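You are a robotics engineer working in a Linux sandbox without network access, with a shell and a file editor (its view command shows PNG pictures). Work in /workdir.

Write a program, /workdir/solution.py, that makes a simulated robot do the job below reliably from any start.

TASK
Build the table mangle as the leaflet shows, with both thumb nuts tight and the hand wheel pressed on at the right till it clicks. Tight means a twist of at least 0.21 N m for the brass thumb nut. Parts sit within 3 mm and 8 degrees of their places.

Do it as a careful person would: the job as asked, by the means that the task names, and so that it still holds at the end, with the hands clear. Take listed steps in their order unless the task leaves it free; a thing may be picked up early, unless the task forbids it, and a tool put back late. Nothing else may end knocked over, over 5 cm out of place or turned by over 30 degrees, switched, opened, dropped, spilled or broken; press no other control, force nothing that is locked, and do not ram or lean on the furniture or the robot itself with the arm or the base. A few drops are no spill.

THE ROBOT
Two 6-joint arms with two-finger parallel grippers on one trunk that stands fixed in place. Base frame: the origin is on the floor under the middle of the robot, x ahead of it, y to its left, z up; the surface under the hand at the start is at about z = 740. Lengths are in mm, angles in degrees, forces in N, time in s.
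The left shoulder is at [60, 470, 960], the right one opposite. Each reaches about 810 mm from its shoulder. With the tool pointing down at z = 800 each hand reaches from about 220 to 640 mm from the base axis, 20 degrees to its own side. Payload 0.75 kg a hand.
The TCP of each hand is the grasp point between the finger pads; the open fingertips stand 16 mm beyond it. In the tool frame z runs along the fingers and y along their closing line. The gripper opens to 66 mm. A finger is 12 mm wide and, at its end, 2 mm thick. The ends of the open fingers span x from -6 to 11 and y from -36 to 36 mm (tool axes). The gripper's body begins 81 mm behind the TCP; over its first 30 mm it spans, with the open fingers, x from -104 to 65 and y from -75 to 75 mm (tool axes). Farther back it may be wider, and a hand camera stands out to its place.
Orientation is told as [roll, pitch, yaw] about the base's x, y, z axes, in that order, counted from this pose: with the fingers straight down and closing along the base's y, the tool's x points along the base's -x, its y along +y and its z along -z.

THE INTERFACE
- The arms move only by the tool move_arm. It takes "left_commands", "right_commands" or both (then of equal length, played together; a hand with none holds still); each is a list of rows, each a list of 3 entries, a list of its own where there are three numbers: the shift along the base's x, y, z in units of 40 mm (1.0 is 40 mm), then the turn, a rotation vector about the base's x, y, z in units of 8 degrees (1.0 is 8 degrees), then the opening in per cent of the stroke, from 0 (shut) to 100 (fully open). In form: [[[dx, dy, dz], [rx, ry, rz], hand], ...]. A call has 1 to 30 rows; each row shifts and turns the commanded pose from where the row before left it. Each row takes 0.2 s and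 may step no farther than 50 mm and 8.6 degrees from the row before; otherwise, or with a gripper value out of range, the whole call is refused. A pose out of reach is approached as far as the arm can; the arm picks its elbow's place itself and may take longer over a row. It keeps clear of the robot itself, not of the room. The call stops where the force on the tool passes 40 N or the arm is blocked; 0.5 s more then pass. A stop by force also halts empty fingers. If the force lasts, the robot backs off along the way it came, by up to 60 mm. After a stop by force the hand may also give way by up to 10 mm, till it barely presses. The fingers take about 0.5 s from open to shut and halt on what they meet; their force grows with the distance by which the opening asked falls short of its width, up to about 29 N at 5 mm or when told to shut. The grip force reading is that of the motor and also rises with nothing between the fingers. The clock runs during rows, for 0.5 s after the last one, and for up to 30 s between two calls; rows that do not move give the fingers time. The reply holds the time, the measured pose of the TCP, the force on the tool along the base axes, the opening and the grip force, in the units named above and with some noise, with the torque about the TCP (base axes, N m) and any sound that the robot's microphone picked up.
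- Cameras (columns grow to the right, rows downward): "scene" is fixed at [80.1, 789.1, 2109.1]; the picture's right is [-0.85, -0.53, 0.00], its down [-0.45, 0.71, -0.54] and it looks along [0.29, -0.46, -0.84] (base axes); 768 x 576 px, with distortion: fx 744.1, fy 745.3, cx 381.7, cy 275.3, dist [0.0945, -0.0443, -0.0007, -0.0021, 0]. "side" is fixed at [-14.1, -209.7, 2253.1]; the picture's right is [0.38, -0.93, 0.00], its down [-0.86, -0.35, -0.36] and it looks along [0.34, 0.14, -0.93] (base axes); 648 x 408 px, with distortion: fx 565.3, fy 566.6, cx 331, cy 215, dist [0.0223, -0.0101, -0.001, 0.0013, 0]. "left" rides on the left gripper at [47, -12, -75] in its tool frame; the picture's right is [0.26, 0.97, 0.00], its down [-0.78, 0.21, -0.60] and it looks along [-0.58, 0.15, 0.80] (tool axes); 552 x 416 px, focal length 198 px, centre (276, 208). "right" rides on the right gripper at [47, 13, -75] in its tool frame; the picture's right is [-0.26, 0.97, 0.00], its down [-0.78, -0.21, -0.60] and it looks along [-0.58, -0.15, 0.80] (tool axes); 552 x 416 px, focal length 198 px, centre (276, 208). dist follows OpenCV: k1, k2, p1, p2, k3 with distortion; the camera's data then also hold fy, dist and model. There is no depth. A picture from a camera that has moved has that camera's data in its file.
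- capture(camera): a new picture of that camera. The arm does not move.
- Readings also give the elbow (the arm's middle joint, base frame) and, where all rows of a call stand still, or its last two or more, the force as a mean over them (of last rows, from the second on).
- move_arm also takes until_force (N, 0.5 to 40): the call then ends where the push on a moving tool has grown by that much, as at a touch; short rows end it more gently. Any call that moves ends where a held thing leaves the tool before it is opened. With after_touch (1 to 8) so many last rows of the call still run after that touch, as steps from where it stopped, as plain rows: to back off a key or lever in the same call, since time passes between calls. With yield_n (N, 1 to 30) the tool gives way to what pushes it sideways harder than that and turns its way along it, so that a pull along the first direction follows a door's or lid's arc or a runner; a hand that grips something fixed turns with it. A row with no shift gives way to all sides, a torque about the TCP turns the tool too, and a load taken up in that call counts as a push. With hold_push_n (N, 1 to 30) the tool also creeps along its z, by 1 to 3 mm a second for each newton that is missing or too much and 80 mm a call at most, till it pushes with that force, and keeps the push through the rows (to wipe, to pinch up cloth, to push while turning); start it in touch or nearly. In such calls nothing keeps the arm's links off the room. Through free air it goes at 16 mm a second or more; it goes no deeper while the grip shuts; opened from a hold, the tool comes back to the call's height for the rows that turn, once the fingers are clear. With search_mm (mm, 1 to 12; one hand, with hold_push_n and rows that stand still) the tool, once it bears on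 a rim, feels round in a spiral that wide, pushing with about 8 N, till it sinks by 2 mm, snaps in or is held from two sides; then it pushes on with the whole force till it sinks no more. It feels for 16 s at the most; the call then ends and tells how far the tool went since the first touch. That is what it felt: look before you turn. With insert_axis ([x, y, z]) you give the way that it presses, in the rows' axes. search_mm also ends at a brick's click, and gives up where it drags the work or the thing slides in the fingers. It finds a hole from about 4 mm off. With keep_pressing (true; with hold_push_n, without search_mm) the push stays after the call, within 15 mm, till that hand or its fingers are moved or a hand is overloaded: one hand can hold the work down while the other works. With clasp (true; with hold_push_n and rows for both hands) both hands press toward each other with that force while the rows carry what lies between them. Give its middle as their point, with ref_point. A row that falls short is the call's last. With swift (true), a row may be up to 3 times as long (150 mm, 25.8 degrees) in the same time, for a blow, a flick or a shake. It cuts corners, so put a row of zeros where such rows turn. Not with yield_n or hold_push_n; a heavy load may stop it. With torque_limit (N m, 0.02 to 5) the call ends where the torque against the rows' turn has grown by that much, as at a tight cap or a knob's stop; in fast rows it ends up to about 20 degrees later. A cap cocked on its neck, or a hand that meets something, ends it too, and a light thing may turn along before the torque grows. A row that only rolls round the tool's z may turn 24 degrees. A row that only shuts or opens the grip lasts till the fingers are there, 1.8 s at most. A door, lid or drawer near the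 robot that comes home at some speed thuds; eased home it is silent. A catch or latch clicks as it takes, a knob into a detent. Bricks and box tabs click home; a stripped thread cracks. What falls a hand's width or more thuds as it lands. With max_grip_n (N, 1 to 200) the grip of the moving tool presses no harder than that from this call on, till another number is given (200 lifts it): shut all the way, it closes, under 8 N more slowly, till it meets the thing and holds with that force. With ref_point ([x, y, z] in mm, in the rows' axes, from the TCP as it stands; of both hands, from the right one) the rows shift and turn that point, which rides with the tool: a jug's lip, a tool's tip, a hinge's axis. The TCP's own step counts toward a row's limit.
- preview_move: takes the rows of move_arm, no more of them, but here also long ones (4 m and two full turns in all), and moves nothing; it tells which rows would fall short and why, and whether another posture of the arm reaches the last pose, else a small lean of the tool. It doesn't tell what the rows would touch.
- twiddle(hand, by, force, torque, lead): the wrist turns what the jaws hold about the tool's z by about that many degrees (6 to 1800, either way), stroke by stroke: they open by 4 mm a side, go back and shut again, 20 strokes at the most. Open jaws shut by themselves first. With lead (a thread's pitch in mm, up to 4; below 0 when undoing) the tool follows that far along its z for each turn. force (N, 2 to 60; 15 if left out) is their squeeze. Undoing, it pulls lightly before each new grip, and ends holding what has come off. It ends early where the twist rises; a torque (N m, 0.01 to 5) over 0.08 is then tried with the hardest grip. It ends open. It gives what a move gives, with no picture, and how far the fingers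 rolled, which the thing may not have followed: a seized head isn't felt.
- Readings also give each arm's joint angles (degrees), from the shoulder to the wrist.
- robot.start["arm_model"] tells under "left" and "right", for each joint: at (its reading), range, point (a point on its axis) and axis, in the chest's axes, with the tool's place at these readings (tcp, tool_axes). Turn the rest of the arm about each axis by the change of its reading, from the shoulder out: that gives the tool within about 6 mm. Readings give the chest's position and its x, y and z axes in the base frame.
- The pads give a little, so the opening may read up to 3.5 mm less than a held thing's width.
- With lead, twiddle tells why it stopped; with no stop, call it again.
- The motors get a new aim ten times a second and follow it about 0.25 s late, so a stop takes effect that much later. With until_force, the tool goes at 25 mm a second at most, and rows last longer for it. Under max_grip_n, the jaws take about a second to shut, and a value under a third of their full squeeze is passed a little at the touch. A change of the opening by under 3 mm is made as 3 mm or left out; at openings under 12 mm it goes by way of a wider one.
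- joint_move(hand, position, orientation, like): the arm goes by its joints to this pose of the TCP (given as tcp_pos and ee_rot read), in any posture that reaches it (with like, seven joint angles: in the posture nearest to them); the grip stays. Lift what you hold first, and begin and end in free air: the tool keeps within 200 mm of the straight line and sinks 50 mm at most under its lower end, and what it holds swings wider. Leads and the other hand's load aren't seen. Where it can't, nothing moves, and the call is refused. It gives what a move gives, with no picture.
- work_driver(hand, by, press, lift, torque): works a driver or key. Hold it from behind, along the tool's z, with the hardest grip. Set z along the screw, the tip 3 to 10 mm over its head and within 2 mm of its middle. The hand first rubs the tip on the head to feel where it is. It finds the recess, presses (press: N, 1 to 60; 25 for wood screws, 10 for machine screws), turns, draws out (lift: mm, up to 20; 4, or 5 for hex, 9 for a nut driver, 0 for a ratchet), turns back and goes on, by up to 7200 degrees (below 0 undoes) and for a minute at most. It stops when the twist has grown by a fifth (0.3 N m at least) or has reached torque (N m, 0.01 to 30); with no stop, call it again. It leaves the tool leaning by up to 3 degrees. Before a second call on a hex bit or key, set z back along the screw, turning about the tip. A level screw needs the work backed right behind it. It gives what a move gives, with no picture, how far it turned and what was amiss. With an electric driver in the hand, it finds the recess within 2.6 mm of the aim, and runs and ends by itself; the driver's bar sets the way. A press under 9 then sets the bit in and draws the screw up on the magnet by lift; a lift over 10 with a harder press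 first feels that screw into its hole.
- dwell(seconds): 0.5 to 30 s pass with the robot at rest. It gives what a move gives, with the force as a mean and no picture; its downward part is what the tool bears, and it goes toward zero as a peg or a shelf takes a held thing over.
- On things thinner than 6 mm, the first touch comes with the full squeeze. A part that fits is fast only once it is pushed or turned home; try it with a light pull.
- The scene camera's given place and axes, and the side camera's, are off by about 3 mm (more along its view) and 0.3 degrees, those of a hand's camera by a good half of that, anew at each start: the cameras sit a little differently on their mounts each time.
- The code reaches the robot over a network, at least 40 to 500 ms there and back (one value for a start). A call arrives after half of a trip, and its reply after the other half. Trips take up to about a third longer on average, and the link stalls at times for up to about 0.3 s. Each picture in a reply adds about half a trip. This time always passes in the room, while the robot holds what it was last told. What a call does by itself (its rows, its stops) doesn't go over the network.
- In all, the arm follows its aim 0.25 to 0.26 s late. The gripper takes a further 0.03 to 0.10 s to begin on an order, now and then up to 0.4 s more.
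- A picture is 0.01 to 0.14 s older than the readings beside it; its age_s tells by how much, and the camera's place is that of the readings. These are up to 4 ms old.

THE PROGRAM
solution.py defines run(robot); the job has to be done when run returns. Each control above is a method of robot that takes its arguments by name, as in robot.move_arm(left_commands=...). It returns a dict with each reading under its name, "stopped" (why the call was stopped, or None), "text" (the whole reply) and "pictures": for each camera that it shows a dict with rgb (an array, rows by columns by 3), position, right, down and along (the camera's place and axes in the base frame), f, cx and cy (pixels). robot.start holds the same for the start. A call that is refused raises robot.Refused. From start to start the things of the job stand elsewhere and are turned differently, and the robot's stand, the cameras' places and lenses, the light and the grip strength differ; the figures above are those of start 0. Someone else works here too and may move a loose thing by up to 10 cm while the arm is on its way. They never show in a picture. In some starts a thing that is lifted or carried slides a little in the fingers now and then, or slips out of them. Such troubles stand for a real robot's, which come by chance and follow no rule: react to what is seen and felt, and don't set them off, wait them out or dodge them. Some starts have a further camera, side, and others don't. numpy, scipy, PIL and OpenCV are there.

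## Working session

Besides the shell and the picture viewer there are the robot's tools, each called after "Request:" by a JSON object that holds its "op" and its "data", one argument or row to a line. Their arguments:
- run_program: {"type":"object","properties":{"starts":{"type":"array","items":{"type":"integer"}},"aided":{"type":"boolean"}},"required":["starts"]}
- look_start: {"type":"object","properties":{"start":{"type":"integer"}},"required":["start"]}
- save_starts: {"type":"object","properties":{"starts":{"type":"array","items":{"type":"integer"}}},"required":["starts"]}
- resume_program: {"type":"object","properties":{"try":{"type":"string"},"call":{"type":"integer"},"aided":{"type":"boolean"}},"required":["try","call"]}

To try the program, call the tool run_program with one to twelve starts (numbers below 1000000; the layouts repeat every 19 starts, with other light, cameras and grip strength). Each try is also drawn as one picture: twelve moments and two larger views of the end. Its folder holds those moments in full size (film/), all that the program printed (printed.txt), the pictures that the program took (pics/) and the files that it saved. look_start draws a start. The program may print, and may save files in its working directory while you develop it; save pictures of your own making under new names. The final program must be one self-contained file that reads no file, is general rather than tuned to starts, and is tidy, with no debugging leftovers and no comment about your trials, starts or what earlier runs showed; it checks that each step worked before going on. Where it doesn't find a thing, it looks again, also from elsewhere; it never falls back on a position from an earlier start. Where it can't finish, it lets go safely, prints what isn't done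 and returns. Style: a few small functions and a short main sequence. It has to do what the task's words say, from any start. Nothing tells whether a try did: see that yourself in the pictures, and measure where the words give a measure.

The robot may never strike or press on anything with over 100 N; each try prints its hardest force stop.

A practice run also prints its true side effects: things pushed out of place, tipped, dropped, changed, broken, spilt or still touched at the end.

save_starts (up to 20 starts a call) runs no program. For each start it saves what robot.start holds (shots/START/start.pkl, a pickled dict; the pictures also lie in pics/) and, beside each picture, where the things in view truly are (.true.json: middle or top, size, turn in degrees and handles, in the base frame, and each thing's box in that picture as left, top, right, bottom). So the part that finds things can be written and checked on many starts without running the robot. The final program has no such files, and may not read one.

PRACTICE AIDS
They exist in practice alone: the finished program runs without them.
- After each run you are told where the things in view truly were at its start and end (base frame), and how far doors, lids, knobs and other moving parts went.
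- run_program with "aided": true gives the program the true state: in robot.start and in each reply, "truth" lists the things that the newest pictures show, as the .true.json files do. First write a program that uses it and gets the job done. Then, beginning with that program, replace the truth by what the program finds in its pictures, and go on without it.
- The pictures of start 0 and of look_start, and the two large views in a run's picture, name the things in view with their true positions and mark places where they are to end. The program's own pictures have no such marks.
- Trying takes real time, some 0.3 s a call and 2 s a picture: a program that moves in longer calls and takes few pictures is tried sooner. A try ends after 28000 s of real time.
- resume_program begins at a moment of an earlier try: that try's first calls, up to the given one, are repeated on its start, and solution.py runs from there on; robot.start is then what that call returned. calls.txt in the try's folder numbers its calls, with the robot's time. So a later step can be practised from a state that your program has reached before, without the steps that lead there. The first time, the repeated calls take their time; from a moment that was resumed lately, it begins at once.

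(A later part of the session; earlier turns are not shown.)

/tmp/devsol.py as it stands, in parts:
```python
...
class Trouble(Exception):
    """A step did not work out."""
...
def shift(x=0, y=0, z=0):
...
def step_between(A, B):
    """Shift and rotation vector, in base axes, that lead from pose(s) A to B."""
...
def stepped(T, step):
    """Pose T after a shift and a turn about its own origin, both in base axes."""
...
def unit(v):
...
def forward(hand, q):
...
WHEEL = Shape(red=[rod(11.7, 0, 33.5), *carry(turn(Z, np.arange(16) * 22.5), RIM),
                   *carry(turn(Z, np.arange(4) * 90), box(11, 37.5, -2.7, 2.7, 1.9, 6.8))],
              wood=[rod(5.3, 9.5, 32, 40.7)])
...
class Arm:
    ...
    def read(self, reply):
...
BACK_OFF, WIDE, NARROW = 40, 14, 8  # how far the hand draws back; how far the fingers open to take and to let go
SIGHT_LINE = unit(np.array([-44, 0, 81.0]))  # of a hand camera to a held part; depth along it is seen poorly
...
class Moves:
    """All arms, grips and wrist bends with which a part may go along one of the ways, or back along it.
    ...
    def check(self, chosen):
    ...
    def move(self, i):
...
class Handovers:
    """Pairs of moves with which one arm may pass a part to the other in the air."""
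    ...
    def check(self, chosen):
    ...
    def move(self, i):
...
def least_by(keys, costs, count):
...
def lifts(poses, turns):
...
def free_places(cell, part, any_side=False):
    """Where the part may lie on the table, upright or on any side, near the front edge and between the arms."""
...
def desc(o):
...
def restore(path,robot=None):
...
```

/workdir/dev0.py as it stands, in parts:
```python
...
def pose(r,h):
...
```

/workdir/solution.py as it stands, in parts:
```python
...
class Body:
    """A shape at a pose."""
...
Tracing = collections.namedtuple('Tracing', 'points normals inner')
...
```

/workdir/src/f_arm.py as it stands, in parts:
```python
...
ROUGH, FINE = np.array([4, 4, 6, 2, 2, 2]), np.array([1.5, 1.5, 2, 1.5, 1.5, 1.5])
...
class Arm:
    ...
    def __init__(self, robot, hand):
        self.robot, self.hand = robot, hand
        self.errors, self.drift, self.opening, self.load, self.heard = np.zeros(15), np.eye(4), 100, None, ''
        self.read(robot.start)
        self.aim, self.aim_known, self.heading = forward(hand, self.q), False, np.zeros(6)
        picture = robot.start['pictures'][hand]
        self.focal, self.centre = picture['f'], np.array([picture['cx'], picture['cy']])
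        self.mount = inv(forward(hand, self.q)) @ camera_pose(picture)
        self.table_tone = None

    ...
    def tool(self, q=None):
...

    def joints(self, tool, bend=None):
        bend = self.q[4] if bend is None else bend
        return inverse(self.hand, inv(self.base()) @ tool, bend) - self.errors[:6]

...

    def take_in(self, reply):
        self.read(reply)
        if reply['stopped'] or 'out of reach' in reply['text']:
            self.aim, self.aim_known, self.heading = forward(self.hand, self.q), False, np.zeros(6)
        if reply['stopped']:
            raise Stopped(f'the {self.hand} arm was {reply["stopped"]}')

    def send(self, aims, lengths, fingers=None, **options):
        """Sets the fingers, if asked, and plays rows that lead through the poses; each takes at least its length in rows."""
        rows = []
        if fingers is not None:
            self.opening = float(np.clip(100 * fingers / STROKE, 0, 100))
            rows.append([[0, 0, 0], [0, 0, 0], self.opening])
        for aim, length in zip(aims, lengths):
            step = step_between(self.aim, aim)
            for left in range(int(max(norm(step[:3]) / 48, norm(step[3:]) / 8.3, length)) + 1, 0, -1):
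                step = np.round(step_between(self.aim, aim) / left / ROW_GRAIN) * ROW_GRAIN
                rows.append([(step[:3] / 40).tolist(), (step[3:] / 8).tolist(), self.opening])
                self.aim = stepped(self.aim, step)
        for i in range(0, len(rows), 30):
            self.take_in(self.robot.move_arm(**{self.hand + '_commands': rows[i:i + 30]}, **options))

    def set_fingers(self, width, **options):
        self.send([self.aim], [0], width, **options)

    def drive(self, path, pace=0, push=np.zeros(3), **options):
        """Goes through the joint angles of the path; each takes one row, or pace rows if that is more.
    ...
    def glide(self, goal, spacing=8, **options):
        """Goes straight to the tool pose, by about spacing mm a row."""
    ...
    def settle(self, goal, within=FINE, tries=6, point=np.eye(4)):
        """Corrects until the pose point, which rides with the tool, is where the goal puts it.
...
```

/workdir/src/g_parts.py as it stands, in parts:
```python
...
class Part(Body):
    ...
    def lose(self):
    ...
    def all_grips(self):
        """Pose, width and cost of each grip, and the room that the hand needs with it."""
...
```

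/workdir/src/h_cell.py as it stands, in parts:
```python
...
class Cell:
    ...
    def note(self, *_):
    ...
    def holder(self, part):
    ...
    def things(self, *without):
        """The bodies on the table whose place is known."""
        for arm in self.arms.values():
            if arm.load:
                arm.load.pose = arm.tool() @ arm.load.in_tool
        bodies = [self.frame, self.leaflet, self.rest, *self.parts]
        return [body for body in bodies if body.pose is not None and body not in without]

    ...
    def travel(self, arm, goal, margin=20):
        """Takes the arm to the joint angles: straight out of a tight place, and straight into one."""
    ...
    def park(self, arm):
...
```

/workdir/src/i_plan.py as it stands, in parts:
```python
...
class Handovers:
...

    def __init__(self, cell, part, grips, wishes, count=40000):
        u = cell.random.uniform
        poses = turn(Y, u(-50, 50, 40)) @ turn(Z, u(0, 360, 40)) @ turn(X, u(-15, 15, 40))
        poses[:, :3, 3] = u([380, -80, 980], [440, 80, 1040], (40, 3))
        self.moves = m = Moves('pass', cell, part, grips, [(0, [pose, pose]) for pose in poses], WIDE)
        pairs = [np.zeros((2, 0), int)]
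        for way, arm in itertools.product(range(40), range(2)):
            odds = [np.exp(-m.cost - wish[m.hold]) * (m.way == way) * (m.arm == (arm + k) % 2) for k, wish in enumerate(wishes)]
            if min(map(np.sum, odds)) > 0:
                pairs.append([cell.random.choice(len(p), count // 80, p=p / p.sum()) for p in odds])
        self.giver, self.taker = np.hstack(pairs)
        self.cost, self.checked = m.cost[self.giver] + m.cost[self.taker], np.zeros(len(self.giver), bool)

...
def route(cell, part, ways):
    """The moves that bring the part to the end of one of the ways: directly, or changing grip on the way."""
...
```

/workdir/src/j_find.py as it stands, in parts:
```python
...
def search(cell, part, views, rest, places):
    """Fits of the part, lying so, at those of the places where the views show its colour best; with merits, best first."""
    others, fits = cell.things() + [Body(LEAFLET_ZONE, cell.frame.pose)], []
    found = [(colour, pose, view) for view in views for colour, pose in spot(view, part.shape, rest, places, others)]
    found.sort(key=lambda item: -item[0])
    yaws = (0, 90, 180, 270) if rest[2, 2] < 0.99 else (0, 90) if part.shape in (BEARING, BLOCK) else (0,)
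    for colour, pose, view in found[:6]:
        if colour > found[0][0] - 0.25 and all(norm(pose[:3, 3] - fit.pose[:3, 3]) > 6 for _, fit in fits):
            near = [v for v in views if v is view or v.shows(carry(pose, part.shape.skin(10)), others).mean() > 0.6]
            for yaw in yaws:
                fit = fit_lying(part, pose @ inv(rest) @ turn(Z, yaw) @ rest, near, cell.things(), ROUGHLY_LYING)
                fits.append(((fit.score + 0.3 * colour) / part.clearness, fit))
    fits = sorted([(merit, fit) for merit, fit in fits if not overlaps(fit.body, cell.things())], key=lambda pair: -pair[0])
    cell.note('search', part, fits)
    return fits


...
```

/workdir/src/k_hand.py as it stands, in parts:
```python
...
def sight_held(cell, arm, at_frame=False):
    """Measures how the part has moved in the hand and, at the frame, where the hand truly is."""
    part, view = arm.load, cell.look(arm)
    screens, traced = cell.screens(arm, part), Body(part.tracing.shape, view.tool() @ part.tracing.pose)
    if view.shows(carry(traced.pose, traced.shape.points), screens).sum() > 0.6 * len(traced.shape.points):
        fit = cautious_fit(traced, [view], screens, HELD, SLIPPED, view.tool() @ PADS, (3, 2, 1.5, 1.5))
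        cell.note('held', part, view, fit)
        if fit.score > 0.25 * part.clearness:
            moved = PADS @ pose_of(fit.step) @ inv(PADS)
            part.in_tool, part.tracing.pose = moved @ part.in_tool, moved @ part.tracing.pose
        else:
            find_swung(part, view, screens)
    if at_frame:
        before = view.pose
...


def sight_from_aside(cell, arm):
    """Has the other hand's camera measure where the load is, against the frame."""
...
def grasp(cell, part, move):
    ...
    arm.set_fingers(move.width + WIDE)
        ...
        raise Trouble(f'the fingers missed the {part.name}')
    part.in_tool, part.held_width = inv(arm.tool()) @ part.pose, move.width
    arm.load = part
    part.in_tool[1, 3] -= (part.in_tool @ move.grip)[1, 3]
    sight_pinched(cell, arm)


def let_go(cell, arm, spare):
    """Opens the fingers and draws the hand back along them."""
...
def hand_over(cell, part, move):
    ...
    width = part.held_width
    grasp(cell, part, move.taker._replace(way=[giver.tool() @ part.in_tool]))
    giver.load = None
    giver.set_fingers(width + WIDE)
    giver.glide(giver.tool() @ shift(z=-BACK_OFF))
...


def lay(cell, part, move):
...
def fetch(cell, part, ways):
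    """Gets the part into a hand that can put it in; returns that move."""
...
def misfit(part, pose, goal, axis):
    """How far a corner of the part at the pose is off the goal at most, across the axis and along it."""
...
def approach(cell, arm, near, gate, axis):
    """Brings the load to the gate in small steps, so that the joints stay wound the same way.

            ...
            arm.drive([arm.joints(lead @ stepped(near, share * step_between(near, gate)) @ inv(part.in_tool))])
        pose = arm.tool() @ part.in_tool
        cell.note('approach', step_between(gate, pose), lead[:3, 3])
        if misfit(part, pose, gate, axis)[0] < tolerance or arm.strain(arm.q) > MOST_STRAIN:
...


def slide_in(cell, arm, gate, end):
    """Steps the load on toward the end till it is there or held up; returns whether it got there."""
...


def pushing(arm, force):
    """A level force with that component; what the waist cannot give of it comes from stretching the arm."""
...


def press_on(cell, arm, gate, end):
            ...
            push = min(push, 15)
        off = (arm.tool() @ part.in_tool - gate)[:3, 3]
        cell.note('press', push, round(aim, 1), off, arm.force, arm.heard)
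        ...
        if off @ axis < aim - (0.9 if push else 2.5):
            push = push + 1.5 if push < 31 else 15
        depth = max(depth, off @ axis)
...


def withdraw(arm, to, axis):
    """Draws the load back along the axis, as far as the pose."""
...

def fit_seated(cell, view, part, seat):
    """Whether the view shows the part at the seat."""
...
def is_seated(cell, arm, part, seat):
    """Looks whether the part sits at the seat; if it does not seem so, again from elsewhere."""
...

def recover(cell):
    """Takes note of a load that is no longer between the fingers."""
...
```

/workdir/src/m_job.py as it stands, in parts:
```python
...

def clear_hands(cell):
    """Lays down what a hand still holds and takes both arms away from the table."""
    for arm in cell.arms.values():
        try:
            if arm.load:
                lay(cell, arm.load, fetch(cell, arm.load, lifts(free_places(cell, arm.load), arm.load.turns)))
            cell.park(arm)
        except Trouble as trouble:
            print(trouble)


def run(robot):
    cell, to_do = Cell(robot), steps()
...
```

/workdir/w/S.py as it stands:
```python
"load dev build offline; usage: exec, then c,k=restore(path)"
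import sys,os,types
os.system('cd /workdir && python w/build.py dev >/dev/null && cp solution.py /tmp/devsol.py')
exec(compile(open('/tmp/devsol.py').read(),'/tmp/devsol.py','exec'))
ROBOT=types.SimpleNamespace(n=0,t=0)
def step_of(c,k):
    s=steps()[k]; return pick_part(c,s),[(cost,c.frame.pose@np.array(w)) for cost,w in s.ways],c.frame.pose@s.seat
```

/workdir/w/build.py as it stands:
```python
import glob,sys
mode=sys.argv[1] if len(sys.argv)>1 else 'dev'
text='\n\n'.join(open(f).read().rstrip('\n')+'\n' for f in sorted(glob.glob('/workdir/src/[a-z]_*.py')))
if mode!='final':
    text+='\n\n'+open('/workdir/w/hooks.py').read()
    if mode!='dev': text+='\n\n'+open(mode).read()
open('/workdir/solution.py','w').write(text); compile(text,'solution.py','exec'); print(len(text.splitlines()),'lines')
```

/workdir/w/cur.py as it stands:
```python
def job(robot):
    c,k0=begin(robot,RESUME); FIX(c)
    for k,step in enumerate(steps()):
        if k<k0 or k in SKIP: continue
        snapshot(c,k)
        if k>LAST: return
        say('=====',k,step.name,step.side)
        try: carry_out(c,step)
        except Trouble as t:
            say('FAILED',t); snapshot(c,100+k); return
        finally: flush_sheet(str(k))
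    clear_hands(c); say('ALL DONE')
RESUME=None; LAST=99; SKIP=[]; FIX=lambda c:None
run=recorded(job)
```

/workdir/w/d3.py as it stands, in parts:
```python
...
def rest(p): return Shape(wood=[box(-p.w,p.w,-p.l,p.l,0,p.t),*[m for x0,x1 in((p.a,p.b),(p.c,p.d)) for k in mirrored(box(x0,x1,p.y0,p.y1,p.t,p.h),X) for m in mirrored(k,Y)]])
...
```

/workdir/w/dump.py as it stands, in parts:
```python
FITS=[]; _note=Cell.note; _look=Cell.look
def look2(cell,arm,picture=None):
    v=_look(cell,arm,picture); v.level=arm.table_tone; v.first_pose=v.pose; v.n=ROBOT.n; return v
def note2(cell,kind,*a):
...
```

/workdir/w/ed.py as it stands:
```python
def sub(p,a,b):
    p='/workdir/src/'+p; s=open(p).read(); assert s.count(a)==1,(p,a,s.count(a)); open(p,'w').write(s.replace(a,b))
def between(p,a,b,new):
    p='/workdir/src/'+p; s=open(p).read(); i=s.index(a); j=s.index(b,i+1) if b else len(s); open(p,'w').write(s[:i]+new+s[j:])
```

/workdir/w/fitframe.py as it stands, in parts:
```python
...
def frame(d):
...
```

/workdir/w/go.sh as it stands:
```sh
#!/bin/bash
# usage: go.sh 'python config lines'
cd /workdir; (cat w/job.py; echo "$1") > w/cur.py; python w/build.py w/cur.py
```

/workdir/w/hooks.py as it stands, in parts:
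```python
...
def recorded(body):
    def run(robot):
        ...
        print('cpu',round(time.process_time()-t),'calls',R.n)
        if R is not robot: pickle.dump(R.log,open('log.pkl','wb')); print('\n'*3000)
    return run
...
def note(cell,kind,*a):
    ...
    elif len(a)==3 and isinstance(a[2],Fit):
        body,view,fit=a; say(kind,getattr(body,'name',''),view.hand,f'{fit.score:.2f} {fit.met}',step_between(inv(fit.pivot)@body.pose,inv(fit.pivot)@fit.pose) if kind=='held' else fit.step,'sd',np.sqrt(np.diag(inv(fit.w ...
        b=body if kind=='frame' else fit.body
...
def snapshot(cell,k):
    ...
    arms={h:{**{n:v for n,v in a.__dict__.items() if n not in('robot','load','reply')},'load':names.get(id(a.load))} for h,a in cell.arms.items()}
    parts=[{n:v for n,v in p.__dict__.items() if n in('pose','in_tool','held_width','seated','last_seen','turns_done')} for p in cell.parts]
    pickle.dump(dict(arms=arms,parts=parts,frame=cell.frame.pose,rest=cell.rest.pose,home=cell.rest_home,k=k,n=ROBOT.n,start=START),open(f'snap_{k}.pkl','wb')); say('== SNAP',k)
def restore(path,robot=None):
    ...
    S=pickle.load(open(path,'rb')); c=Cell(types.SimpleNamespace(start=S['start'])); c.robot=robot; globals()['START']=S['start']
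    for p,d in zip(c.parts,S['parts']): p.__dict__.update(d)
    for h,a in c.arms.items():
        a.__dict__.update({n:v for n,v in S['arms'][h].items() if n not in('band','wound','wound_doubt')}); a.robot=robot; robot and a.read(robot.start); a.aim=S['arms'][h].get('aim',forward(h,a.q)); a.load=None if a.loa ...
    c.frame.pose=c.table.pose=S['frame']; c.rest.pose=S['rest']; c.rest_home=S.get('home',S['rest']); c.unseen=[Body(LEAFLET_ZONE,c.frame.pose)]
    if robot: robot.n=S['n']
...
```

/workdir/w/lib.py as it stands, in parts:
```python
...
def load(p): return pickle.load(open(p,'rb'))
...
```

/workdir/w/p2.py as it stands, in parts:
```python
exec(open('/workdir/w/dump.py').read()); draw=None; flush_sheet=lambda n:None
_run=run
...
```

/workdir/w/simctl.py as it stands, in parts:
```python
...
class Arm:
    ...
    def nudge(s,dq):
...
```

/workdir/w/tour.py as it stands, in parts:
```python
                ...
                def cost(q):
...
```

```bash
cd /workdir; cat > /tmp/t1.py <<'E'
exec(open('/workdir/w/S.py').read())
import time
for run in ('047_start43','047_start53','047_start40'):
    c,k=restore(f'/workdir/runs/{run}/snap_0.pkl'); p,ways,seat=step_of(c,0)
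    print(run,xyz(p.pose),xyz(c.frame.pose),len(p.grips))
    ways=[(cost,np.array(way)@T) for cost,way in ways for T in p.turns]; g=p.all_grips()
    for kind,w,sp in(('take',lifts([p.pose],p.turns),WIDE),('put',ways,NARROW)):
        t=time.time(); m=Moves(kind,c,p,g,w,sp); m.check(np.arange(len(m.cost))); ok=np.flatnonzero(m.cost<np.inf)
        print(kind,len(m.cost),len(ok),len(set(m.hold[ok])),round(time.time()-t,1))
        for i in ok[np.argsort(m.cost[ok])][:24:4]: print('   ',desc(m.move(i)),m.grips[m.grip[i]][:3,3],m.way[i]//2)
E
python /tmp/t1.py
```

```text
047_start43 [ 434.  -281.2  739.9    0.     0.1    4.6] [641.2 102.3 740.7   0.    0.    0.3] 1655
take 3722 2853 806 4.8
    take:r c0.7 w1 t0 az156^ L33 z-0 [-28.1   3.   26. ] 0
    take:r c0.7 w1 t6 az-86v L35 z-0 [-28.1  -1.9  26.3] 0
    take:r c0.7 w1 t12 az-86v L37 z-0 [-28.1  -0.9  26.4] 0
    take:r c0.7 w1 t12 az95v L34 z-0 [-28.1  -0.9  26.4] 0
    take:r c0.8 w1 t18 az-86v L35 z-0 [-28.1   0.2  26.4] 0
    take:r c0.8 w1 t12 az-86^ L29 z-0 [-28.1  -5.   25.2] 0
put 2714 259 149 6.1
    put:l c3.5 w1 t17 az-21^ L4 z21 [-28.1  19.   25.6] 2
    put:l c3.5 w1 t24 az-49v L7 z21 [-28.1   0.2  26.4] 2
    put:l c3.6 w1 t17 az-21v L3 z21 [-28.1  13.1  26.3] 2
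    put:l c3.7 w1 t25 az-14^ L8 z24 [-28.1   4.   25.6] 3
    put:l c3.7 w1 t27 az-27^ L10 z24 [-28.1   4.   20.3] 3
    put:l c3.8 w1 t33 az-47^ L9 z24 [-28.1  -8.2  23.9] 3
047_start53 [ 439.7 -283.2  738.8   -0.4   -0.1  178.8] [637.4  99.6 740.6   0.    0.    0. ] 1655
take 3585 2224 697 4.4
    take:r c0.8 w1 t0 az97^ L32 z-1 [-28.1   3.   26. ] 0
    take:r c0.8 w1 t6 az-92v L35 z-1 [-28.1  -1.9  26.3] 0
    take:r c0.8 w1 t6 az-92v L30 z-1 [-28.1   1.9  26.3] 0
    take:r c0.8 w1 t6 az89v L27 z-1 [-28.1   1.9  26.3] 0
    take:r c0.8 w1 t12 az-91v L29 z-1 [-28.1   0.9  26.4] 0
    take:r c0.8 w1 t18 az89v L30 z-1 [-28.1   0.2  26.4] 0
put 2657 269 145 5.2
    put:l c3.5 w1 t30 az-39^ L12 z24 [-28.1   5.9  24.6] 3
    put:l c3.5 w1 t20 az-38v L3 z21 [-28.1  -0.9  26.4] 2
    put:l c3.6 w1 t30 az-39^ L10 z24 [-28.1  -9.1  24.6] 3
    put:l c3.7 w1 t25 az-14^ L8 z24 [-28.1   4.   25.6] 3
    put:l c3.8 w1 t27 az-28^ L11 z24 [-28.1  19.   20.3] 3
    put:l c3.9 w1 t27 az-28v L10 z24 [-28.1  -0.9  26.4] 3
047_start40 [ 430.9 -236.9  738.3    0.3    0.2   -5.4] [591.1  94.6 740.    0.    0.   -0.5] 1655
take 3256 2023 688 3.1
    take:r c0.8 w1 t0 az110v L32 z-2 [-28.1   3.   26. ] 0
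    take:r c0.8 w1 t6 az-97^ L34 z-2 [-28.1   4.   25.6] 0
    take:r c0.8 w1 t12 az-96v L31 z-2 [-28.1  -0.9  26.4] 0
    take:r c0.8 w1 t6 az-97^ L28 z-2 [-28.1  -4.   25.6] 0
    take:r c0.8 w1 t12 az-96v L26 z-2 [-28.1   0.9  26.4] 0
    take:r c0.8 w1 t18 az-96^ L28 z-2 [-28.1   5.9  24.6] 0
put 5814 570 215 10.7
    put:l c2.8 w1 t14 az-57v L10 z16 [-28.1  14.1  26.4] 1
    put:l c3.0 w1 t17 az-21v L11 z20 [-28.1  -1.9  26.3] 2
    put:l c3.0 w1 t17 az-21v L13 z20 [-28.1  13.1  26.3] 2
    put:l c3.0 w1 t17 az-21^ L11 z20 [-28.1   4.   25.6] 2
    put:l c3.1 w1 t17 az-21v L10 z20 [-28.1  -2.5  21.3] 2
    put:l c3.1 w1 t20 az-67v L10 z16 [-28.1   0.2  26.4] 1
```

```bash
cd /workdir; cat > /tmp/t2.py <<'E'
exec(open('/workdir/w/S.py').read())
import time
for run in ('047_start43','047_start40'):
    c,k=restore(f'/workdir/runs/{run}/snap_0.pkl'); p,ways,seat=step_of(c,0)
    ways=[(cost,np.array(way)@T) for cost,way in ways for T in p.turns]; g=p.all_grips(); M=[]
    for kind,w,sp in(('take',lifts([p.pose],p.turns),WIDE),('put',ways,NARROW)):
        m=Moves(kind,c,p,g,w,sp); m.check(np.arange(len(m.cost))); M.append(m)
    n=2*len(p.grips); W=[least_by(m.hold,m.cost,n) for m in M]
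    for rep in range(3):
        t=time.time(); h=Handovers(c,p,g,W); t1=time.time()-t
        i=c.random.permutation(len(h.cost))[:6000]; h.check(i); ok=i[h.cost[i]<np.inf]; m=h.moves
        tot=h.cost+W[0][m.hold[h.giver]]+W[1][m.hold[h.taker]]
        print(run,len(h.cost),len(ok),'of',len(i),'ways',len(set(m.way[h.giver[ok]])),round(t1,1),round(time.time()-t,1))
        for j in ok[np.argsort(tot[ok])][:3]: print('   ',round(tot[j],1),desc(h.move(j)),xyz(m.grips[m.grip[h.giver[j]]]),xyz(m.grips[m.grip[h.taker[j]]]),xyz(m.ways[m.way[h.giver[j]],0]))
E
python /tmp/t2.py
```

```text
047_start43 10500 20 of 6000 ways 5 0.4 2.4
    6.8 pass:r c2.1 w1 t61 az105v L33 z285 >pass:l c0.7 w1 t9 az-15^ L12 z285 [-28.1 -21.3  24.3 180.   54.  -90. ] [-28.1  19.   20.3 180.  -12.  -90. ] [ 437.5   68.1 1024.9    7.2   -7.3   18.9]
    6.8 pass:r c2.4 w1 t39 az102v L15 z248 >pass:l c0.8 w1 t39 az-137^ L18 z248 [-28.1 -21.3  24.3 180.   54.  -90. ] [-28.1  20.   25.2 180.  -12.  -90. ] [426.   66.5 987.6 -21.1  21.2 -17.6]
    6.9 pass:r c2.1 w1 t39 az102v L25 z248 >pass:l c0.7 w1 t44 az-132^ L22 z248 [-28.1 -41.3  24.3 180.   54.  -90. ] [-28.1   5.9  24.6 180.  -18.  -90. ] [426.   66.5 987.6 -21.1  21.2 -17.6]
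047_start43 11000 6 of 6000 ways 5 0.4 2.6
    6.8 pass:r c1.9 w1 t78 az18v L34 z267 >pass:l c0.7 w1 t14 az-10v L31 z267 [-28.1 -41.3  24.3 180.   54.  -90. ] [-28.1  20.   25.2 180.  -12.  -90. ] [ 436.    52.8 1007.2   23.8   -6.8  -70.4]
    7.1 pass:r c1.6 w57 t102 az36v L29 z288 >pass:l c0.4 w1 t44 az1v L47 z288 [ -0.  -37.3  20.4 180.   54.  -90. ] [-28.1  19.   20.3 180.  -12.  -90. ] [ 396.6   72.5 1027.5   49.4  -25.1  -60.2]
    7.3 pass:r c1.9 w57 t78 az18v L39 z267 >pass:l c0.5 w1 t14 az-10v L31 z267 [  0.  -41.3  23.3 180.   54.  -90. ] [-28.1  19.   20.3 180.  -12.  -90. ] [ 436.    52.8 1007.2   23.8   -6.8  -70.4]
047_start43 10500 13 of 6000 ways 7 0.4 2.5
    6.8 pass:r c1.7 w1 t57 az100v L44 z242 >pass:l c0.6 w1 t22 az-151^ L16 z242 [-28.1 -41.3  24.3 180.   54.  -90. ] [-28.1  19.   20.3 180.  -12.  -90. ] [391.9  58.2 981.7   0.4  19.   -3.6]
    6.9 pass:r c2.4 w1 t51 az56v L10 z247 >pass:l c0.7 w1 t15 az-105^ L33 z247 [-28.1 -21.3  24.3 180.   54.  -90. ] [-28.1  20.   25.2 180.  -12.  -90. ] [403.8  13.2 986.5  -2.8  -4.1 -30.2]
    6.9 pass:r c2.1 w1 t51 az103v L41 z242 >pass:l c0.7 w1 t26 az-139^ L21 z242 [-28.1 -40.4  24.9 180.   48.  -90. ] [-28.1   5.9  24.6 180.  -18.  -90. ] [391.9  58.2 981.7   0.4  19.   -3.6]
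047_start40 10500 14 of 6000 ways 5 0.4 2.3
    6.9 pass:r c2.4 w1 t39 az102v L13 z248 >pass:l c0.9 w1 t39 az-137^ L15 z248 [-28.1 -21.3  24.3 180.   54.  -90. ] [-28.1  20.   25.2 180.  -12.  -90. ] [426.   66.5 987.6 -21.1  21.2 -17.6]
    6.9 pass:r c2.3 w1 t39 az102v L10 z248 >pass:l c0.6 w1 t39 az-137^ L16 z248 [-28.1 -21.3  24.3 180.   54.  -90. ] [-28.1  19.   20.3 180.  -12.  -90. ] [426.   66.5 987.6 -21.1  21.2 -17.6]
    6.9 pass:r c2.3 w1 t39 az102v L10 z248 >pass:l c0.6 w1 t39 az-137^ L16 z248 [-28.1 -21.3  24.3 180.   54.  -90. ] [-28.1  19.   20.3 180.  -12.  -90. ] [426.   66.5 987.6 -21.1  21.2 -17.6]
047_start40 11000 8 of 6000 ways 6 0.4 2.6
    7.1 pass:r c2.4 w1 t78 az18v L34 z267 >pass:l c1.2 w1 t25 az5v L9 z267 [-28.1 -41.3  24.3 180.   54.  -90. ] [-28.1  38.   21.  180.    0.  -90. ] [ 436.    52.8 1007.2   23.8   -6.8  -70.4]
    7.6 pass:r c2.5 w1 t54 az46v L12 z271 >pass:l c0.7 w1 t23 az-50^ L52 z271 [-28.1 -36.7  21.6 180.   48.  -90. ] [-28.1  20.   25.2 180.  -12.  -90. ] [ 428.9   53.5 1011.4    3.3  -21.8  -27.1]
    7.7 pass:r c2.3 w1 t59 az71v L20 z289 >pass:l c0.8 w1 t30 az-12^ L24 z289 [ -28.1   41.3   24.3 -180.    54.    90. ] [-28.1 -19.   25.6 180.   -6.   90. ] [ 421.2   32.3 1029.2    0.2   29.5 -179.7]
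047_start40 10500 4 of 6000 ways 4 0.4 2.4
    7.0 pass:r c2.7 w1 t51 az56v L8 z247 >pass:l c0.9 w1 t5 az-65^ L25 z247 [-28.1 -21.3  24.3 180.   54.  -90. ] [-28.1  38.   21.  180.    0.  -90. ] [403.8  13.2 986.5  -2.8  -4.1 -30.2]
    7.4 pass:r c2.3 w1 t84 az40v L32 z278 >pass:l c0.7 w1 t33 az-0v L43 z278 [-28.1 -36.7  21.6 180.   48.  -90. ] [-28.1  20.   25.2 180.  -12.  -90. ] [ 409.9   47.  1018.1   35.2  -23.7  -47. ]
    7.6 pass:r c2.3 w1 t57 az29v L23 z296 >pass:l c0.6 w1 t20 az-63^ L16 z296 [-28.1 -36.7  21.6 180.   48.  -90. ] [-28.1  19.   20.3 180.  -12.  -90. ] [ 430.9  -36.9 1036.     6.8  -19.5  -48.1]
```

```bash
cd /workdir; cat > /tmp/t3.py <<'E'
exec(open('/workdir/w/S.py').read())
import time
for run,k in (('047_start43',0),('047_start40',12),('047_start50',12)):
    c,k=restore(f'/workdir/runs/{run}/snap_{k}.pkl'); p,ways,seat=step_of(c,k)
    ways=[(cost,np.array(way)@T) for cost,way in ways for T in p.turns]; g=p.all_grips(); M=[]
    for kind,w,sp in(('take',lifts([p.pose],p.turns),WIDE),('put',ways,NARROW)):
        t=time.time(); m=Moves(kind,c,p,g,w,sp); m.check(np.arange(len(m.cost))); M.append(m); print(kind,len(m.cost),(m.cost<np.inf).sum(),round(time.time()-t,1))
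    n=2*len(p.grips); W=[least_by(m.hold,m.cost,n) for m in M]
    h=Handovers(c,p,g,W,160000); i=np.arange(len(h.cost)); 
    for ch in np.array_split(i,10): h.check(ch)
    ok=h.cost<np.inf; m=h.moves
    for z in (-90,-120):
        d=norm((m.grips[m.grip[h.giver]]-m.grips[m.grip[h.taker]])@np.array([0,0,z,1.]),axis=1)
        print(run,z,len(i),ok.sum(),'ok',np.percentile(d[ok],[0,5,25,50,75,100]),'all',np.percentile(d,[25,50,75,90,97,99]),[ (t,round(ok[d>t].mean(),2)) for t in (110,130,150,170)])
E
python /tmp/t3.py 2>&1 | grep -v Warn
```

```text
take 3722 2853 5.4
put 2714 259 5.5
047_start43 -90 42000 137 ok [135.4 135.4 140.3 151.5 157.  179. ] all [ 44.1  70.5 105.  124.  140.3 151.8] [(110, 0.02), (130, 0.05), (150, 0.16), (170, 0.32)]
047_start43 -120 42000 137 ok [167.9 167.9 172.7 183.9 189.6 211. ] all [ 56.2  93.6 140.2 159.  175.6 186.7] [(110, 0.01), (130, 0.01), (150, 0.02), (170, 0.07)]
take 1569 340 0.9
put 14272 7038 48.5
047_start40 -90 50000 25578 ok [140.1 160.7 173.3 184.7 197.2 248.4] all [160.6 176.5 192.1 205.  217.2 225.2] [(110, 0.51), (130, 0.52), (150, 0.58), (170, 0.69)]
047_start40 -120 50000 25578 ok [171.1 203.6 218.4 230.4 243.3 298.5] all [205.2 221.5 237.7 251.  263.8 273.3] [(110, 0.51), (130, 0.51), (150, 0.51), (170, 0.52)]
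take 1625 0 0.2
put 13473 6771 45.2
Traceback (most recent call last):
  File "/tmp/t3.py", line 14, in <module>
    print(run,z,len(i),ok.sum(),'ok',np.percentile(d[ok],[0,5,25,50,75,100]),'all',np.percentile(d,[25,50,75,90,97,99]),[ (t,round(ok[d>t].mean(),2)) for t in (110,130,150,170)])
                                     ~~~~~~~~~~~~~^^^^^^^^^^^^^^^^^^^^^^^^^^
IndexError: index -1 is out of bounds for axis 0 with size 0
```

```bash
cd /workdir; cat > /tmp/e1.py <<'E'
exec(open('/workdir/w/ed.py').read())
sub('i_plan.py',"""        pairs = [np.zeros((2, 0), int)]
""","""        pairs, palms = [np.zeros((2, 0), int)], m.grips[m.grip] @ [0, 0, -90, 1]
""")
sub('i_plan.py',"""                pairs.append([cell.random.choice(len(p), count // 80, p=p / p.sum()) for p in odds])
""","""                drawn = np.array([cell.random.choice(len(p), 20000, p=p / p.sum()) for p in odds])
                apart = norm(palms[drawn[0]] - palms[drawn[1]], axis=1) > 142
                pairs.append(np.unique(drawn[:, apart][:, :600], axis=1))
""")
sub('i_plan.py',"wishes, count=40000):","wishes):")
E
python /tmp/e1.py; cat > /tmp/t4.py <<'E'
exec(open('/workdir/w/S.py').read())
import time
c,k=restore(f'/workdir/runs/047_start50/snap_12.pkl'); p,ways,seat=step_of(c,12); print(xyz(p.pose),xyz(c.frame.pose))
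for run in ('047_start43','047_start53','047_start40','047_start44'):
    c,k=restore(f'/workdir/runs/{run}/snap_0.pkl'); p,ways,seat=step_of(c,0)
    print([round((inv(c.table.pose)@q.pose@inv(q.rests[0]))[2,3],1) for q in c.parts])
    for rep in range(3):
        t=time.time()
        try: r=' | '.join(desc(m) for m in route(c,p,ways))
        except Trouble: r='---'
        print(run,round(time.time()-t),r,flush=True)
E
python /tmp/t4.py
```

```text
[388.8 387.6 738.4   0.3   0.2  -6.9] [597.7  90.5 740.3   0.    0.   -1.2]
[-0.7, -0.8, -0.5, 2.3, -0.8, 0.2, 0.8, 1.3, 2.0, -1.4, 0.8, -0.4, -0.9, -1.5]
047_start43 6 take:r c1.6 w57 t54 az95v L26 z-0 | pass:r c2.0 w57 t39 az102v L20 z248 >pass:l c0.6 w1 t39 az-137^ L19 z248 | put:l c3.8 w1 t27 az-27^ L12 z24
047_start43 4 take:r c1.3 w1 t54 az95v L29 z-0 | pass:r c2.0 w1 t97 az5v L31 z259 >pass:l c0.5 w1 t37 az0v L23 z259 | put:l c3.5 w1 t17 az-21^ L3 z21
047_start43 5 take:r c1.3 w1 t54 az95v L29 z-0 | pass:r c2.2 w1 t50 az120v L15 z273 >pass:l c0.7 w1 t41 az-130^ L23 z273 | put:l c3.5 w1 t30 az-38^ L13 z24
[-0.0, 1.1, 0.1, 0.7, -1.7, -0.1, -0.9, 0.0, -0.8, -1.6, -1.6, -0.4, -0.1, -1.1]
047_start53 4 take:r c1.4 w1 t54 az89v L29 z-1 | pass:r c2.0 w1 t39 az102v L23 z248 >pass:l c0.8 w1 t39 az-137^ L18 z248 | put:l c3.6 w1 t27 az-28^ L12 z24
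047_start53 4 take:r c1.4 w1 t48 az89v L33 z-1 | pass:r c2.2 w1 t61 az30v L22 z292 >pass:l c0.7 w1 t23 az-66^ L29 z292 | put:l c3.5 w1 t30 az-39^ L12 z24
047_start53 3 take:r c1.4 w1 t48 az89v L33 z-1 | pass:r c2.1 w1 t15 az63^ L42 z241 >pass:l c0.7 w1 t70 az-9^ L25 z241 | put:l c3.5 w1 t30 az-39^ L12 z24
[0.3, 0.5, 0.1, -0.9, -1.7, 0.4, 0.1, -0.4, -1.3, -1.7, -0.4, -0.5, -1.0, -1.9]
047_start40 8 take:r c1.4 w1 t48 az85v L34 z-2 | pass:r c2.3 w1 t55 az78v L22 z266 >pass:l c0.9 w1 t52 az-15^ L11 z266 | put:l c4.3 w1 t33 az-48^ L6 z24
047_start40 6 take:r c1.4 w1 t48 az85v L34 z-2 | pass:r c2.1 w1 t50 az87v L33 z294 >pass:l c0.7 w1 t16 az-88^ L28 z294 | put:l c3.5 w1 t30 az-39^ L12 z24
047_start40 8 take:r c1.7 w57 t54 az85v L29 z-2 | pass:r c2.9 w57 t65 az63v L8 z297 >pass:l c0.9 w1 t42 az-9^ L6 z297 | put:l c3.0 w1 t17 az-21^ L13 z20
[-1.4, -0.2, -1.9, -4.8, -2.2, 0.7, -1.1, -0.7, -3.2, -2.9, -0.5, -0.7, -2.5, -3.0]
047_start44 4 take:r c1.4 w1 t54 az99v L26 z-2 | pass:r c2.0 w1 t58 az84v L29 z266 >pass:l c0.6 w1 t45 az6^ L20 z266 | put:l c3.0 w1 t17 az-21^ L12 z20
047_start44 5 take:r c1.4 w1 t48 az99v L30 z-2 | pass:r c2.0 w1 t100 az14v L33 z294 >pass:l c0.5 w1 t42 az-2v L24 z294 | put:l c3.7 w1 t27 az-28^ L18 z24
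047_start44 5 take:r c1.4 w1 t54 az99v L26 z-2 | pass:r c2.0 w1 t40 az109v L20 z267 >pass:l c0.8 w1 t40 az-7^ L21 z267 | put:l c3.5 w1 t27 az-28^ L18 z24
```

```bash
cd /workdir; grep -h "\] width" runs/047*/printed.txt | awk '{print $5,$4}' | sort -n | awk '{a[$1]=a[$1]" "$2} END{for(k in a) print k":"a[k]}' | cut -c1-200; cat > /tmp/e2.py <<'E'
exec(open('/workdir/w/ed.py').read())
sub('j_find.py',"""                fits.append(((fit.score + 0.3 * colour) / part.clearness, fit))
""","""                fit.pose[2, 3] = cell.table.pose[2, 3] + rest[2, 3]
                fits.append(((fit.score + 0.3 * colour) / part.clearness, fit))
""")
sub('f_arm.py',"""            self.take_in(self.robot.move_arm(**{self.hand + '_commands': rows[i:i + 30]}, **options))
""","""            try:
                self.take_in(self.robot.move_arm(**{self.hand + '_commands': rows[i:i + 30]}, **options))
            except self.robot.Refused as refusal:
                self.forget_aim()
                raise Trouble(f'the {self.hand} arm refused a move: {refusal}')
""")
sub('f_arm.py',"""    def take_in(self, reply):
        self.read(reply)
        if reply['stopped'] or 'out of reach' in reply['text']:
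            self.aim, self.aim_known, self.heading = forward(self.hand, self.q), False, np.zeros(6)
""","""    def forget_aim(self):
        self.aim, self.aim_known, self.heading = forward(self.hand, self.q), False, np.zeros(6)

    def take_in(self, reply):
        self.read(reply)
        if reply['stopped'] or 'out of reach' in reply['text']:
            self.forget_aim()
""")
sub('f_arm.py',"""        self.aim, self.aim_known, self.heading = forward(hand, self.q), False, np.zeros(6)
""","""        self.forget_aim()
""")
sub('f_arm.py',"""    def joints(self, tool, bend=None):
""","""    def load_pose(self):
        return self.tool() @ self.load.in_tool

    def joints(self, tool, bend=None):
""")
sub('h_cell.py',"arm.load.pose = arm.tool() @ arm.load.in_tool","arm.load.pose = arm.load_pose()")
sub('k_hand.py',"""    part.in_tool, part.held_width = inv(arm.tool()) @ part.pose, move.width
    arm.load = part
""","""    if giver := cell.holder(part):
        in_giver, giver.load = inv(giver.tool()) @ part.pose, None
        giver.read(arm.reply)
        part.pose = giver.tool() @ in_giver
    arm.load, part.in_tool, part.held_width = part, inv(arm.tool()) @ part.pose, move.width
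""")
sub('k_hand.py',"""way=[giver.tool() @ part.in_tool]))
    giver.load = None
""","""way=[giver.load_pose()]))
""")
sub('k_hand.py',"        pose = arm.tool() @ part.in_tool\n        cell.note('approach'","        pose = arm.load_pose()\n        cell.note('approach'")
between('k_hand.py',"def slide_in(","def pushing(",'''def nudge(cell, arm, axis, hardest):
    """Stops steering and only pushes along the axis, ever harder; returns whether the hand got on."""
    start = arm.tool()
    for push in np.arange(4, hardest, 2.5):
        arm.drive([arm.joints(shift(*axis) @ arm.tool())], push=push * axis)
        cell.note('nudge', push, step_between(start, arm.tool()), arm.force)
        if (arm.tool() - start)[:3, 3] @ axis > 2:
            return True
    arm.drive([arm.q])
    return False


def slide(cell, arm, start, end):
    """Steps the load along a line till it is at the end or stuck; returns how far it still has to go."""
    free, back = arm.force, step_between(end, start)
    length, axis = norm(back[:3]), -unit(back[:3])
    aim = left = (end - arm.load_pose())[:3, 3] @ axis
    while left > 0.7:
        if left - aim < (3 if (free - arm.force) @ axis > 4 else 14):
            aim = min(aim, left + 2) - (min(8, left - 10) if 12 < left < length - 9 else 2.5)
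            arm.drive([arm.joints(stepped(end, back * aim / length) @ inv(arm.load.in_tool))])
        elif nudge(cell, arm, axis, 15 if 3 < left < length - 20 else 7):
            off = (end - arm.load_pose())[:3, 3]
            aim = off @ axis
            end = shift(*aim * axis - off) @ end
        else:
            break
        left = (end - arm.load_pose())[:3, 3] @ axis
        cell.note('slide', round(left, 1), round(aim, 1), step_between(end, arm.load_pose()), arm.force - free)
    return left


def slide_in(cell, arm, gate, end):
    """Returns whether the load got to the end."""
    if slide(cell, arm, gate, end) > 3.5:
        return False
    sight_held(cell, arm, at_frame=True)
    cell.note('misfit', np.array(misfit(arm.load, arm.load_pose(), end, unit((end - gate)[:3, 3]))))
    return max(misfit(arm.load, arm.load_pose(), end, unit((end - gate)[:3, 3]))) < 6


''')
sub('k_hand.py',"off = (arm.tool() @ part.in_tool - gate)[:3, 3]","off = (arm.load_pose() - gate)[:3, 3]")
sub('k_hand.py',"if push < 31 else 15","if push < 37 else 15")
between('k_hand.py',"def withdraw(","def fit_seated(",'''def withdraw(cell, arm, to, axis):
    """Draws the load back along the axis, as far as the pose; returns whether it came free."""
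    pose = arm.load_pose()
    depth = (pose - to)[:3, 3] @ axis
    return depth < 1 or slide(cell, arm, shift(*20 * axis) @ pose, shift(*-depth * axis) @ pose) < 10


def check_grip(cell, part, move):
    sight_held(cell, move.arm, at_frame=True)
    if norm(step_between(move.grip, inv(part.in_tool)) / [7, 7, 7, 12, 12, 12]) > 1:
        raise Trouble(f'the {part.name} has shifted in the fingers')


def insert(cell, part, move):
    """Brings the part along its way; where it catches at the gate, it looks again and tries a little to the sides."""
    arm, (hover, gate, end) = move.arm, move.way
    axis = unit(end[:3, 3] - gate[:3, 3])
    near = stepped(gate, 11 * step_between(gate, hover) / norm(hover[:3, 3] - gate[:3, 3]))
    cell.travel(arm, arm.joints(hover @ move.grip, move.bend))
    check_grip(cell, part, move)
    arm.settle(hover @ inv(part.in_tool), ROUGH, point=part.in_tool)
    arm.glide(near @ inv(part.in_tool))
    across = unit(np.cross(axis, arm.tool()[:3, :3] @ SIGHT_LINE + [0.01, 0.02, 0]))
    for k, (depth, side) in enumerate(((0, 0), (0, 0), (0, 0), (1.5, 0), (-1.5, 0), (0, 1.5), (0, -1.5), (3, 0), (-3, 0))):
        check_grip(cell, part, move)
        if k == 1 and part.shape.radius > 100:
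            sight_from_aside(cell, arm)
        aside = shift(*depth * np.cross(axis, across) + side * across)
        aside = approach(cell, arm, aside @ near, aside @ gate, axis) @ aside
        with contextlib.suppress(Stopped):
            if (press_on if part.shape is WHEEL else slide_in)(cell, arm, aside @ gate, aside @ end):
                return
        cell.note('poke')
        if not withdraw(cell, arm, near, axis):
            return
    raise Trouble(f'the {part.name} does not go in')


''')
between('k_hand.py',"def recover(",None,'''def put_down(cell):
    """Lays what a hand holds on the table. That part has to be looked for anew, like one that has slipped out."""
    for arm in cell.arms.values():
        if part := arm.load:
            arm.set_fingers(0)
            if arm.width > max(part.held_width - 5, 1.2):
                lay(cell, part, fetch(cell, part, lifts(free_places(cell, part)[:12], part.turns[:1])))
            else:
                print(f'the {part.name} slipped out of the fingers')
                part.pose, arm.load = arm.load_pose(), None
            part.lose()


def mount(cell, part, ways, seat):
    """Puts the part in its seat; after any trouble on the way, it begins anew."""
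    for _ in range(8):
        try:
            put_down(cell)
            move = fetch(cell, part, ways)
            insert(cell, part, move)
            let_go(cell, move.arm, NARROW)
            part.seated = is_seated(cell, move.arm, part, seat)
            if part.seated:
                return
            part.lose()
            raise Trouble(f'the {part.name} does not sit right')
        except Trouble as trouble:
            print(trouble)
            if isinstance(trouble, NoWay) and part.pose is not None and not cell.holder(part):
                part.lose()
    raise Trouble(f'the {part.name} is not in its place')
''')
between('m_job.py',"def clear_hands(","def run(",'''def clear_hands(cell):
    """Lays down what a hand still holds and takes both arms away from the table."""
    try:
        put_down(cell)
        for arm in cell.arms.values():
            cell.park(arm)
    except Trouble as trouble:
        print(trouble)


''')
E
python /tmp/e2.py; python w/build.py dev
```

```text
21.6: 18.9 19.2 19.2 19.5 19.6 19.6 19.6 19.6 19.8 19.9 19.9 20.0 20.2 20.3 20.3 20.4 20.5
27: 26.2 26.4 26.4 26.5 26.6 26.6 26.6 26.6 26.7 26.7 26.8 26.9 26.9 26.9 26.9 27.0 27.0 27.0 27.0 27.1
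25.0: 23.9 23.9 23.9 24.0 24.0 24.0 24.0 24.0 24.0 24.1 24.1 24.1 24.1 24.1 24.1 24.1 24.1 24.1 24.1 24.1 24.1 24.1 24.2 24.2 24.2 24.2 24.3 24.3 24.3 24.3 24.3 24.3 24.3 24.3 24.4 24.4 24.4 24.4 24.4
1.2: 2.1 2.1 2.1 2.1 2.1 2.2 2.2 2.2 2.2 2.3 2.3 2.3 2.3 2.3 2.3 2.3 2.4 2.4 2.4
41.6: 40.9 41.0 41.0 41.1 41.1 41.2
16.0: 15.6 15.6 15.6 15.6 15.6 15.7 15.7 15.7 15.7
57.4: 57.1 57.3 57.4 57.5
23.4: 23.3 23.4 23.4 23.4 23.4 23.5
40: 39.2 39.3 39.3 39.3 39.3 39.3 39.3 39.3 39.4 39.4 39.4 39.4 39.4 39.4 39.4 39.4 39.4 39.5 39.5 39.5 39.5 39.6 39.6 39.6
11.5: 11.0 11.1 11.2 11.2 11.2 11.3 11.5
2106 lines
```

```bash
cd /workdir; cat > /tmp/e3.py <<'E'
exec(open('/workdir/w/ed.py').read())
sub('k_hand.py',"""                lay(cell, part, fetch(cell, part, lifts(free_places(cell, part)[:12], part.turns[:1])))
""","""                ways = [(3 * any_side, [shift(z=30) @ place, place])
                        for any_side in (False, True) for place in free_places(cell, part, any_side)[:16]]
                lay(cell, part, fetch(cell, part, ways))
""")
sub('k_hand.py',"""    for _ in range(8):
        try:
            put_down(cell)""","""    patience = 8
    while patience > 0:
        try:
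            put_down(cell)""")
sub('k_hand.py',"""            print(trouble)
            if isinstance""","""            print(trouble)
            patience -= 3 if isinstance(trouble, Stopped) else 1
            if isinstance""")
s=open('/workdir/w/hooks.py').read()
s=s.replace("""'last_seen','turns_done')} for p in cell.parts]
""","""'last_seen','turns_done')}|{'tracing':p.tracing and (tuple(p.tracing.shape),p.tracing.pose)} for p in cell.parts]
""")
s=s.replace("""    for p,d in zip(c.parts,S['parts']): p.__dict__.update(d)
""","""    for p,d in zip(c.parts,S['parts']):
        p.__dict__.update(d)
        if p.tracing: p.tracing=Body(Tracing(*p.tracing[0]),p.tracing[1])
""")
s=s.replace("step_between(inv(fit.pivot)@body.pose,inv(fit.pivot)@fit.pose) if kind=='held' else fit.step","fit.step")
s=s.replace("pickle.dump(R.log,open('log.pkl','wb'));","pickle.dump(R.log,open('log.pkl','wb')); pickle.dump(FITS,open('fits.pkl','wb'));")
d=open('/workdir/w/dump.py').read().replace("def look2(cell,arm,picture=None):","def look2(cell,arm):").replace("_look(cell,arm,picture)","_look(cell,arm)")
open('/workdir/w/hooks.py','w').write(s+d)
E
python /tmp/e3.py; w/go.sh "LAST=1"; tail -3 w/cur.py; grep -n "fits.pkl" runs/047_start39/solution.py | head -3
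```

```text
2140 lines
RESUME=None; LAST=99; SKIP=[]; FIX=lambda c:None
run=recorded(job)
LAST=1
```

Request:
{"op": "run_program", "data": {
  "starts": [62]
}}

```text
start 62: the program ran to its end; ended at 1069 s after 758 calls; force stops 0; side effects: mangle bearing1 is still touched; picture: runs/048_start62/film.png
truly, at the start (base frame, mm): drip pan middle [433.0, -281.0, 752.0], turned -87.0 degrees; wooden bearing middle [531.0, 242.0, 753.0], turned -123.0 degrees; pressure block middle [485.0, 90.0, 754.0], turned -110.0 degrees; rubber buffer middle [511.0, 14.0, 752.0], turned -110.0 degrees; wooden bearing middle [469.0, 179.0, 753.0], turned -59.0 degrees; pressure block middle [433.0, -43.0, 754.0], turned -124.0 degrees; rubber buffer middle [425.0, 28.0, 752.0], turned -103.0 degrees; grey roller middle [706.0, 375.0, 768.0], turned -172.0 degrees; cream roller middle [620.0, 378.0, 768.0], turned 8.0 degrees; top bar middle [526.0, 425.0, 753.0], turned -85.0 degrees; feed board middle [420.0, 422.0, 746.0], turned -92.0 degrees; brass thumb nut middle [555.0, -201.0, 748.0], turned -106.0 degrees; brass thumb nut middle [588.0, -280.0, 748.0], turned -86.0 degrees; hand wheel middle [665.0, -178.0, 757.0], turned -66.0 degrees
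truly, at the end (base frame, mm): drip pan middle [639.0, 102.0, 764.0], turned -90.0 degrees; wooden bearing middle [531.0, 242.0, 753.0], turned -123.0 degrees; pressure block middle [485.0, 90.0, 754.0], turned -110.0 degrees; rubber buffer middle [511.0, 14.0, 752.0], turned -110.0 degrees; wooden bearing middle [639.0, 4.0, 935.0], turned -90.0 degrees; pressure block middle [433.0, -43.0, 754.0], turned -124.0 degrees; rubber buffer middle [425.0, 28.0, 752.0], turned -103.0 degrees; grey roller middle [706.0, 375.0, 768.0], turned -172.0 degrees; cream roller middle [620.0, 378.0, 768.0], turned 8.0 degrees; top bar middle [526.0, 425.0, 753.0], turned -85.0 degrees; feed board middle [420.0, 422.0, 746.0], turned -92.0 degrees; brass thumb nut middle [555.0, -201.0, 748.0], turned -106.0 degrees; brass thumb nut middle [588.0, -280.0, 748.0], turned -86.0 degrees; hand wheel middle [665.0, -178.0, 757.0], turned -66.0 degrees; mangle leaflet middle [847.0, -181.0, 873.0], turned -92.0 degrees; roller rest middle [662.0, 384.0, 748.0], turned -82.0 degrees
```

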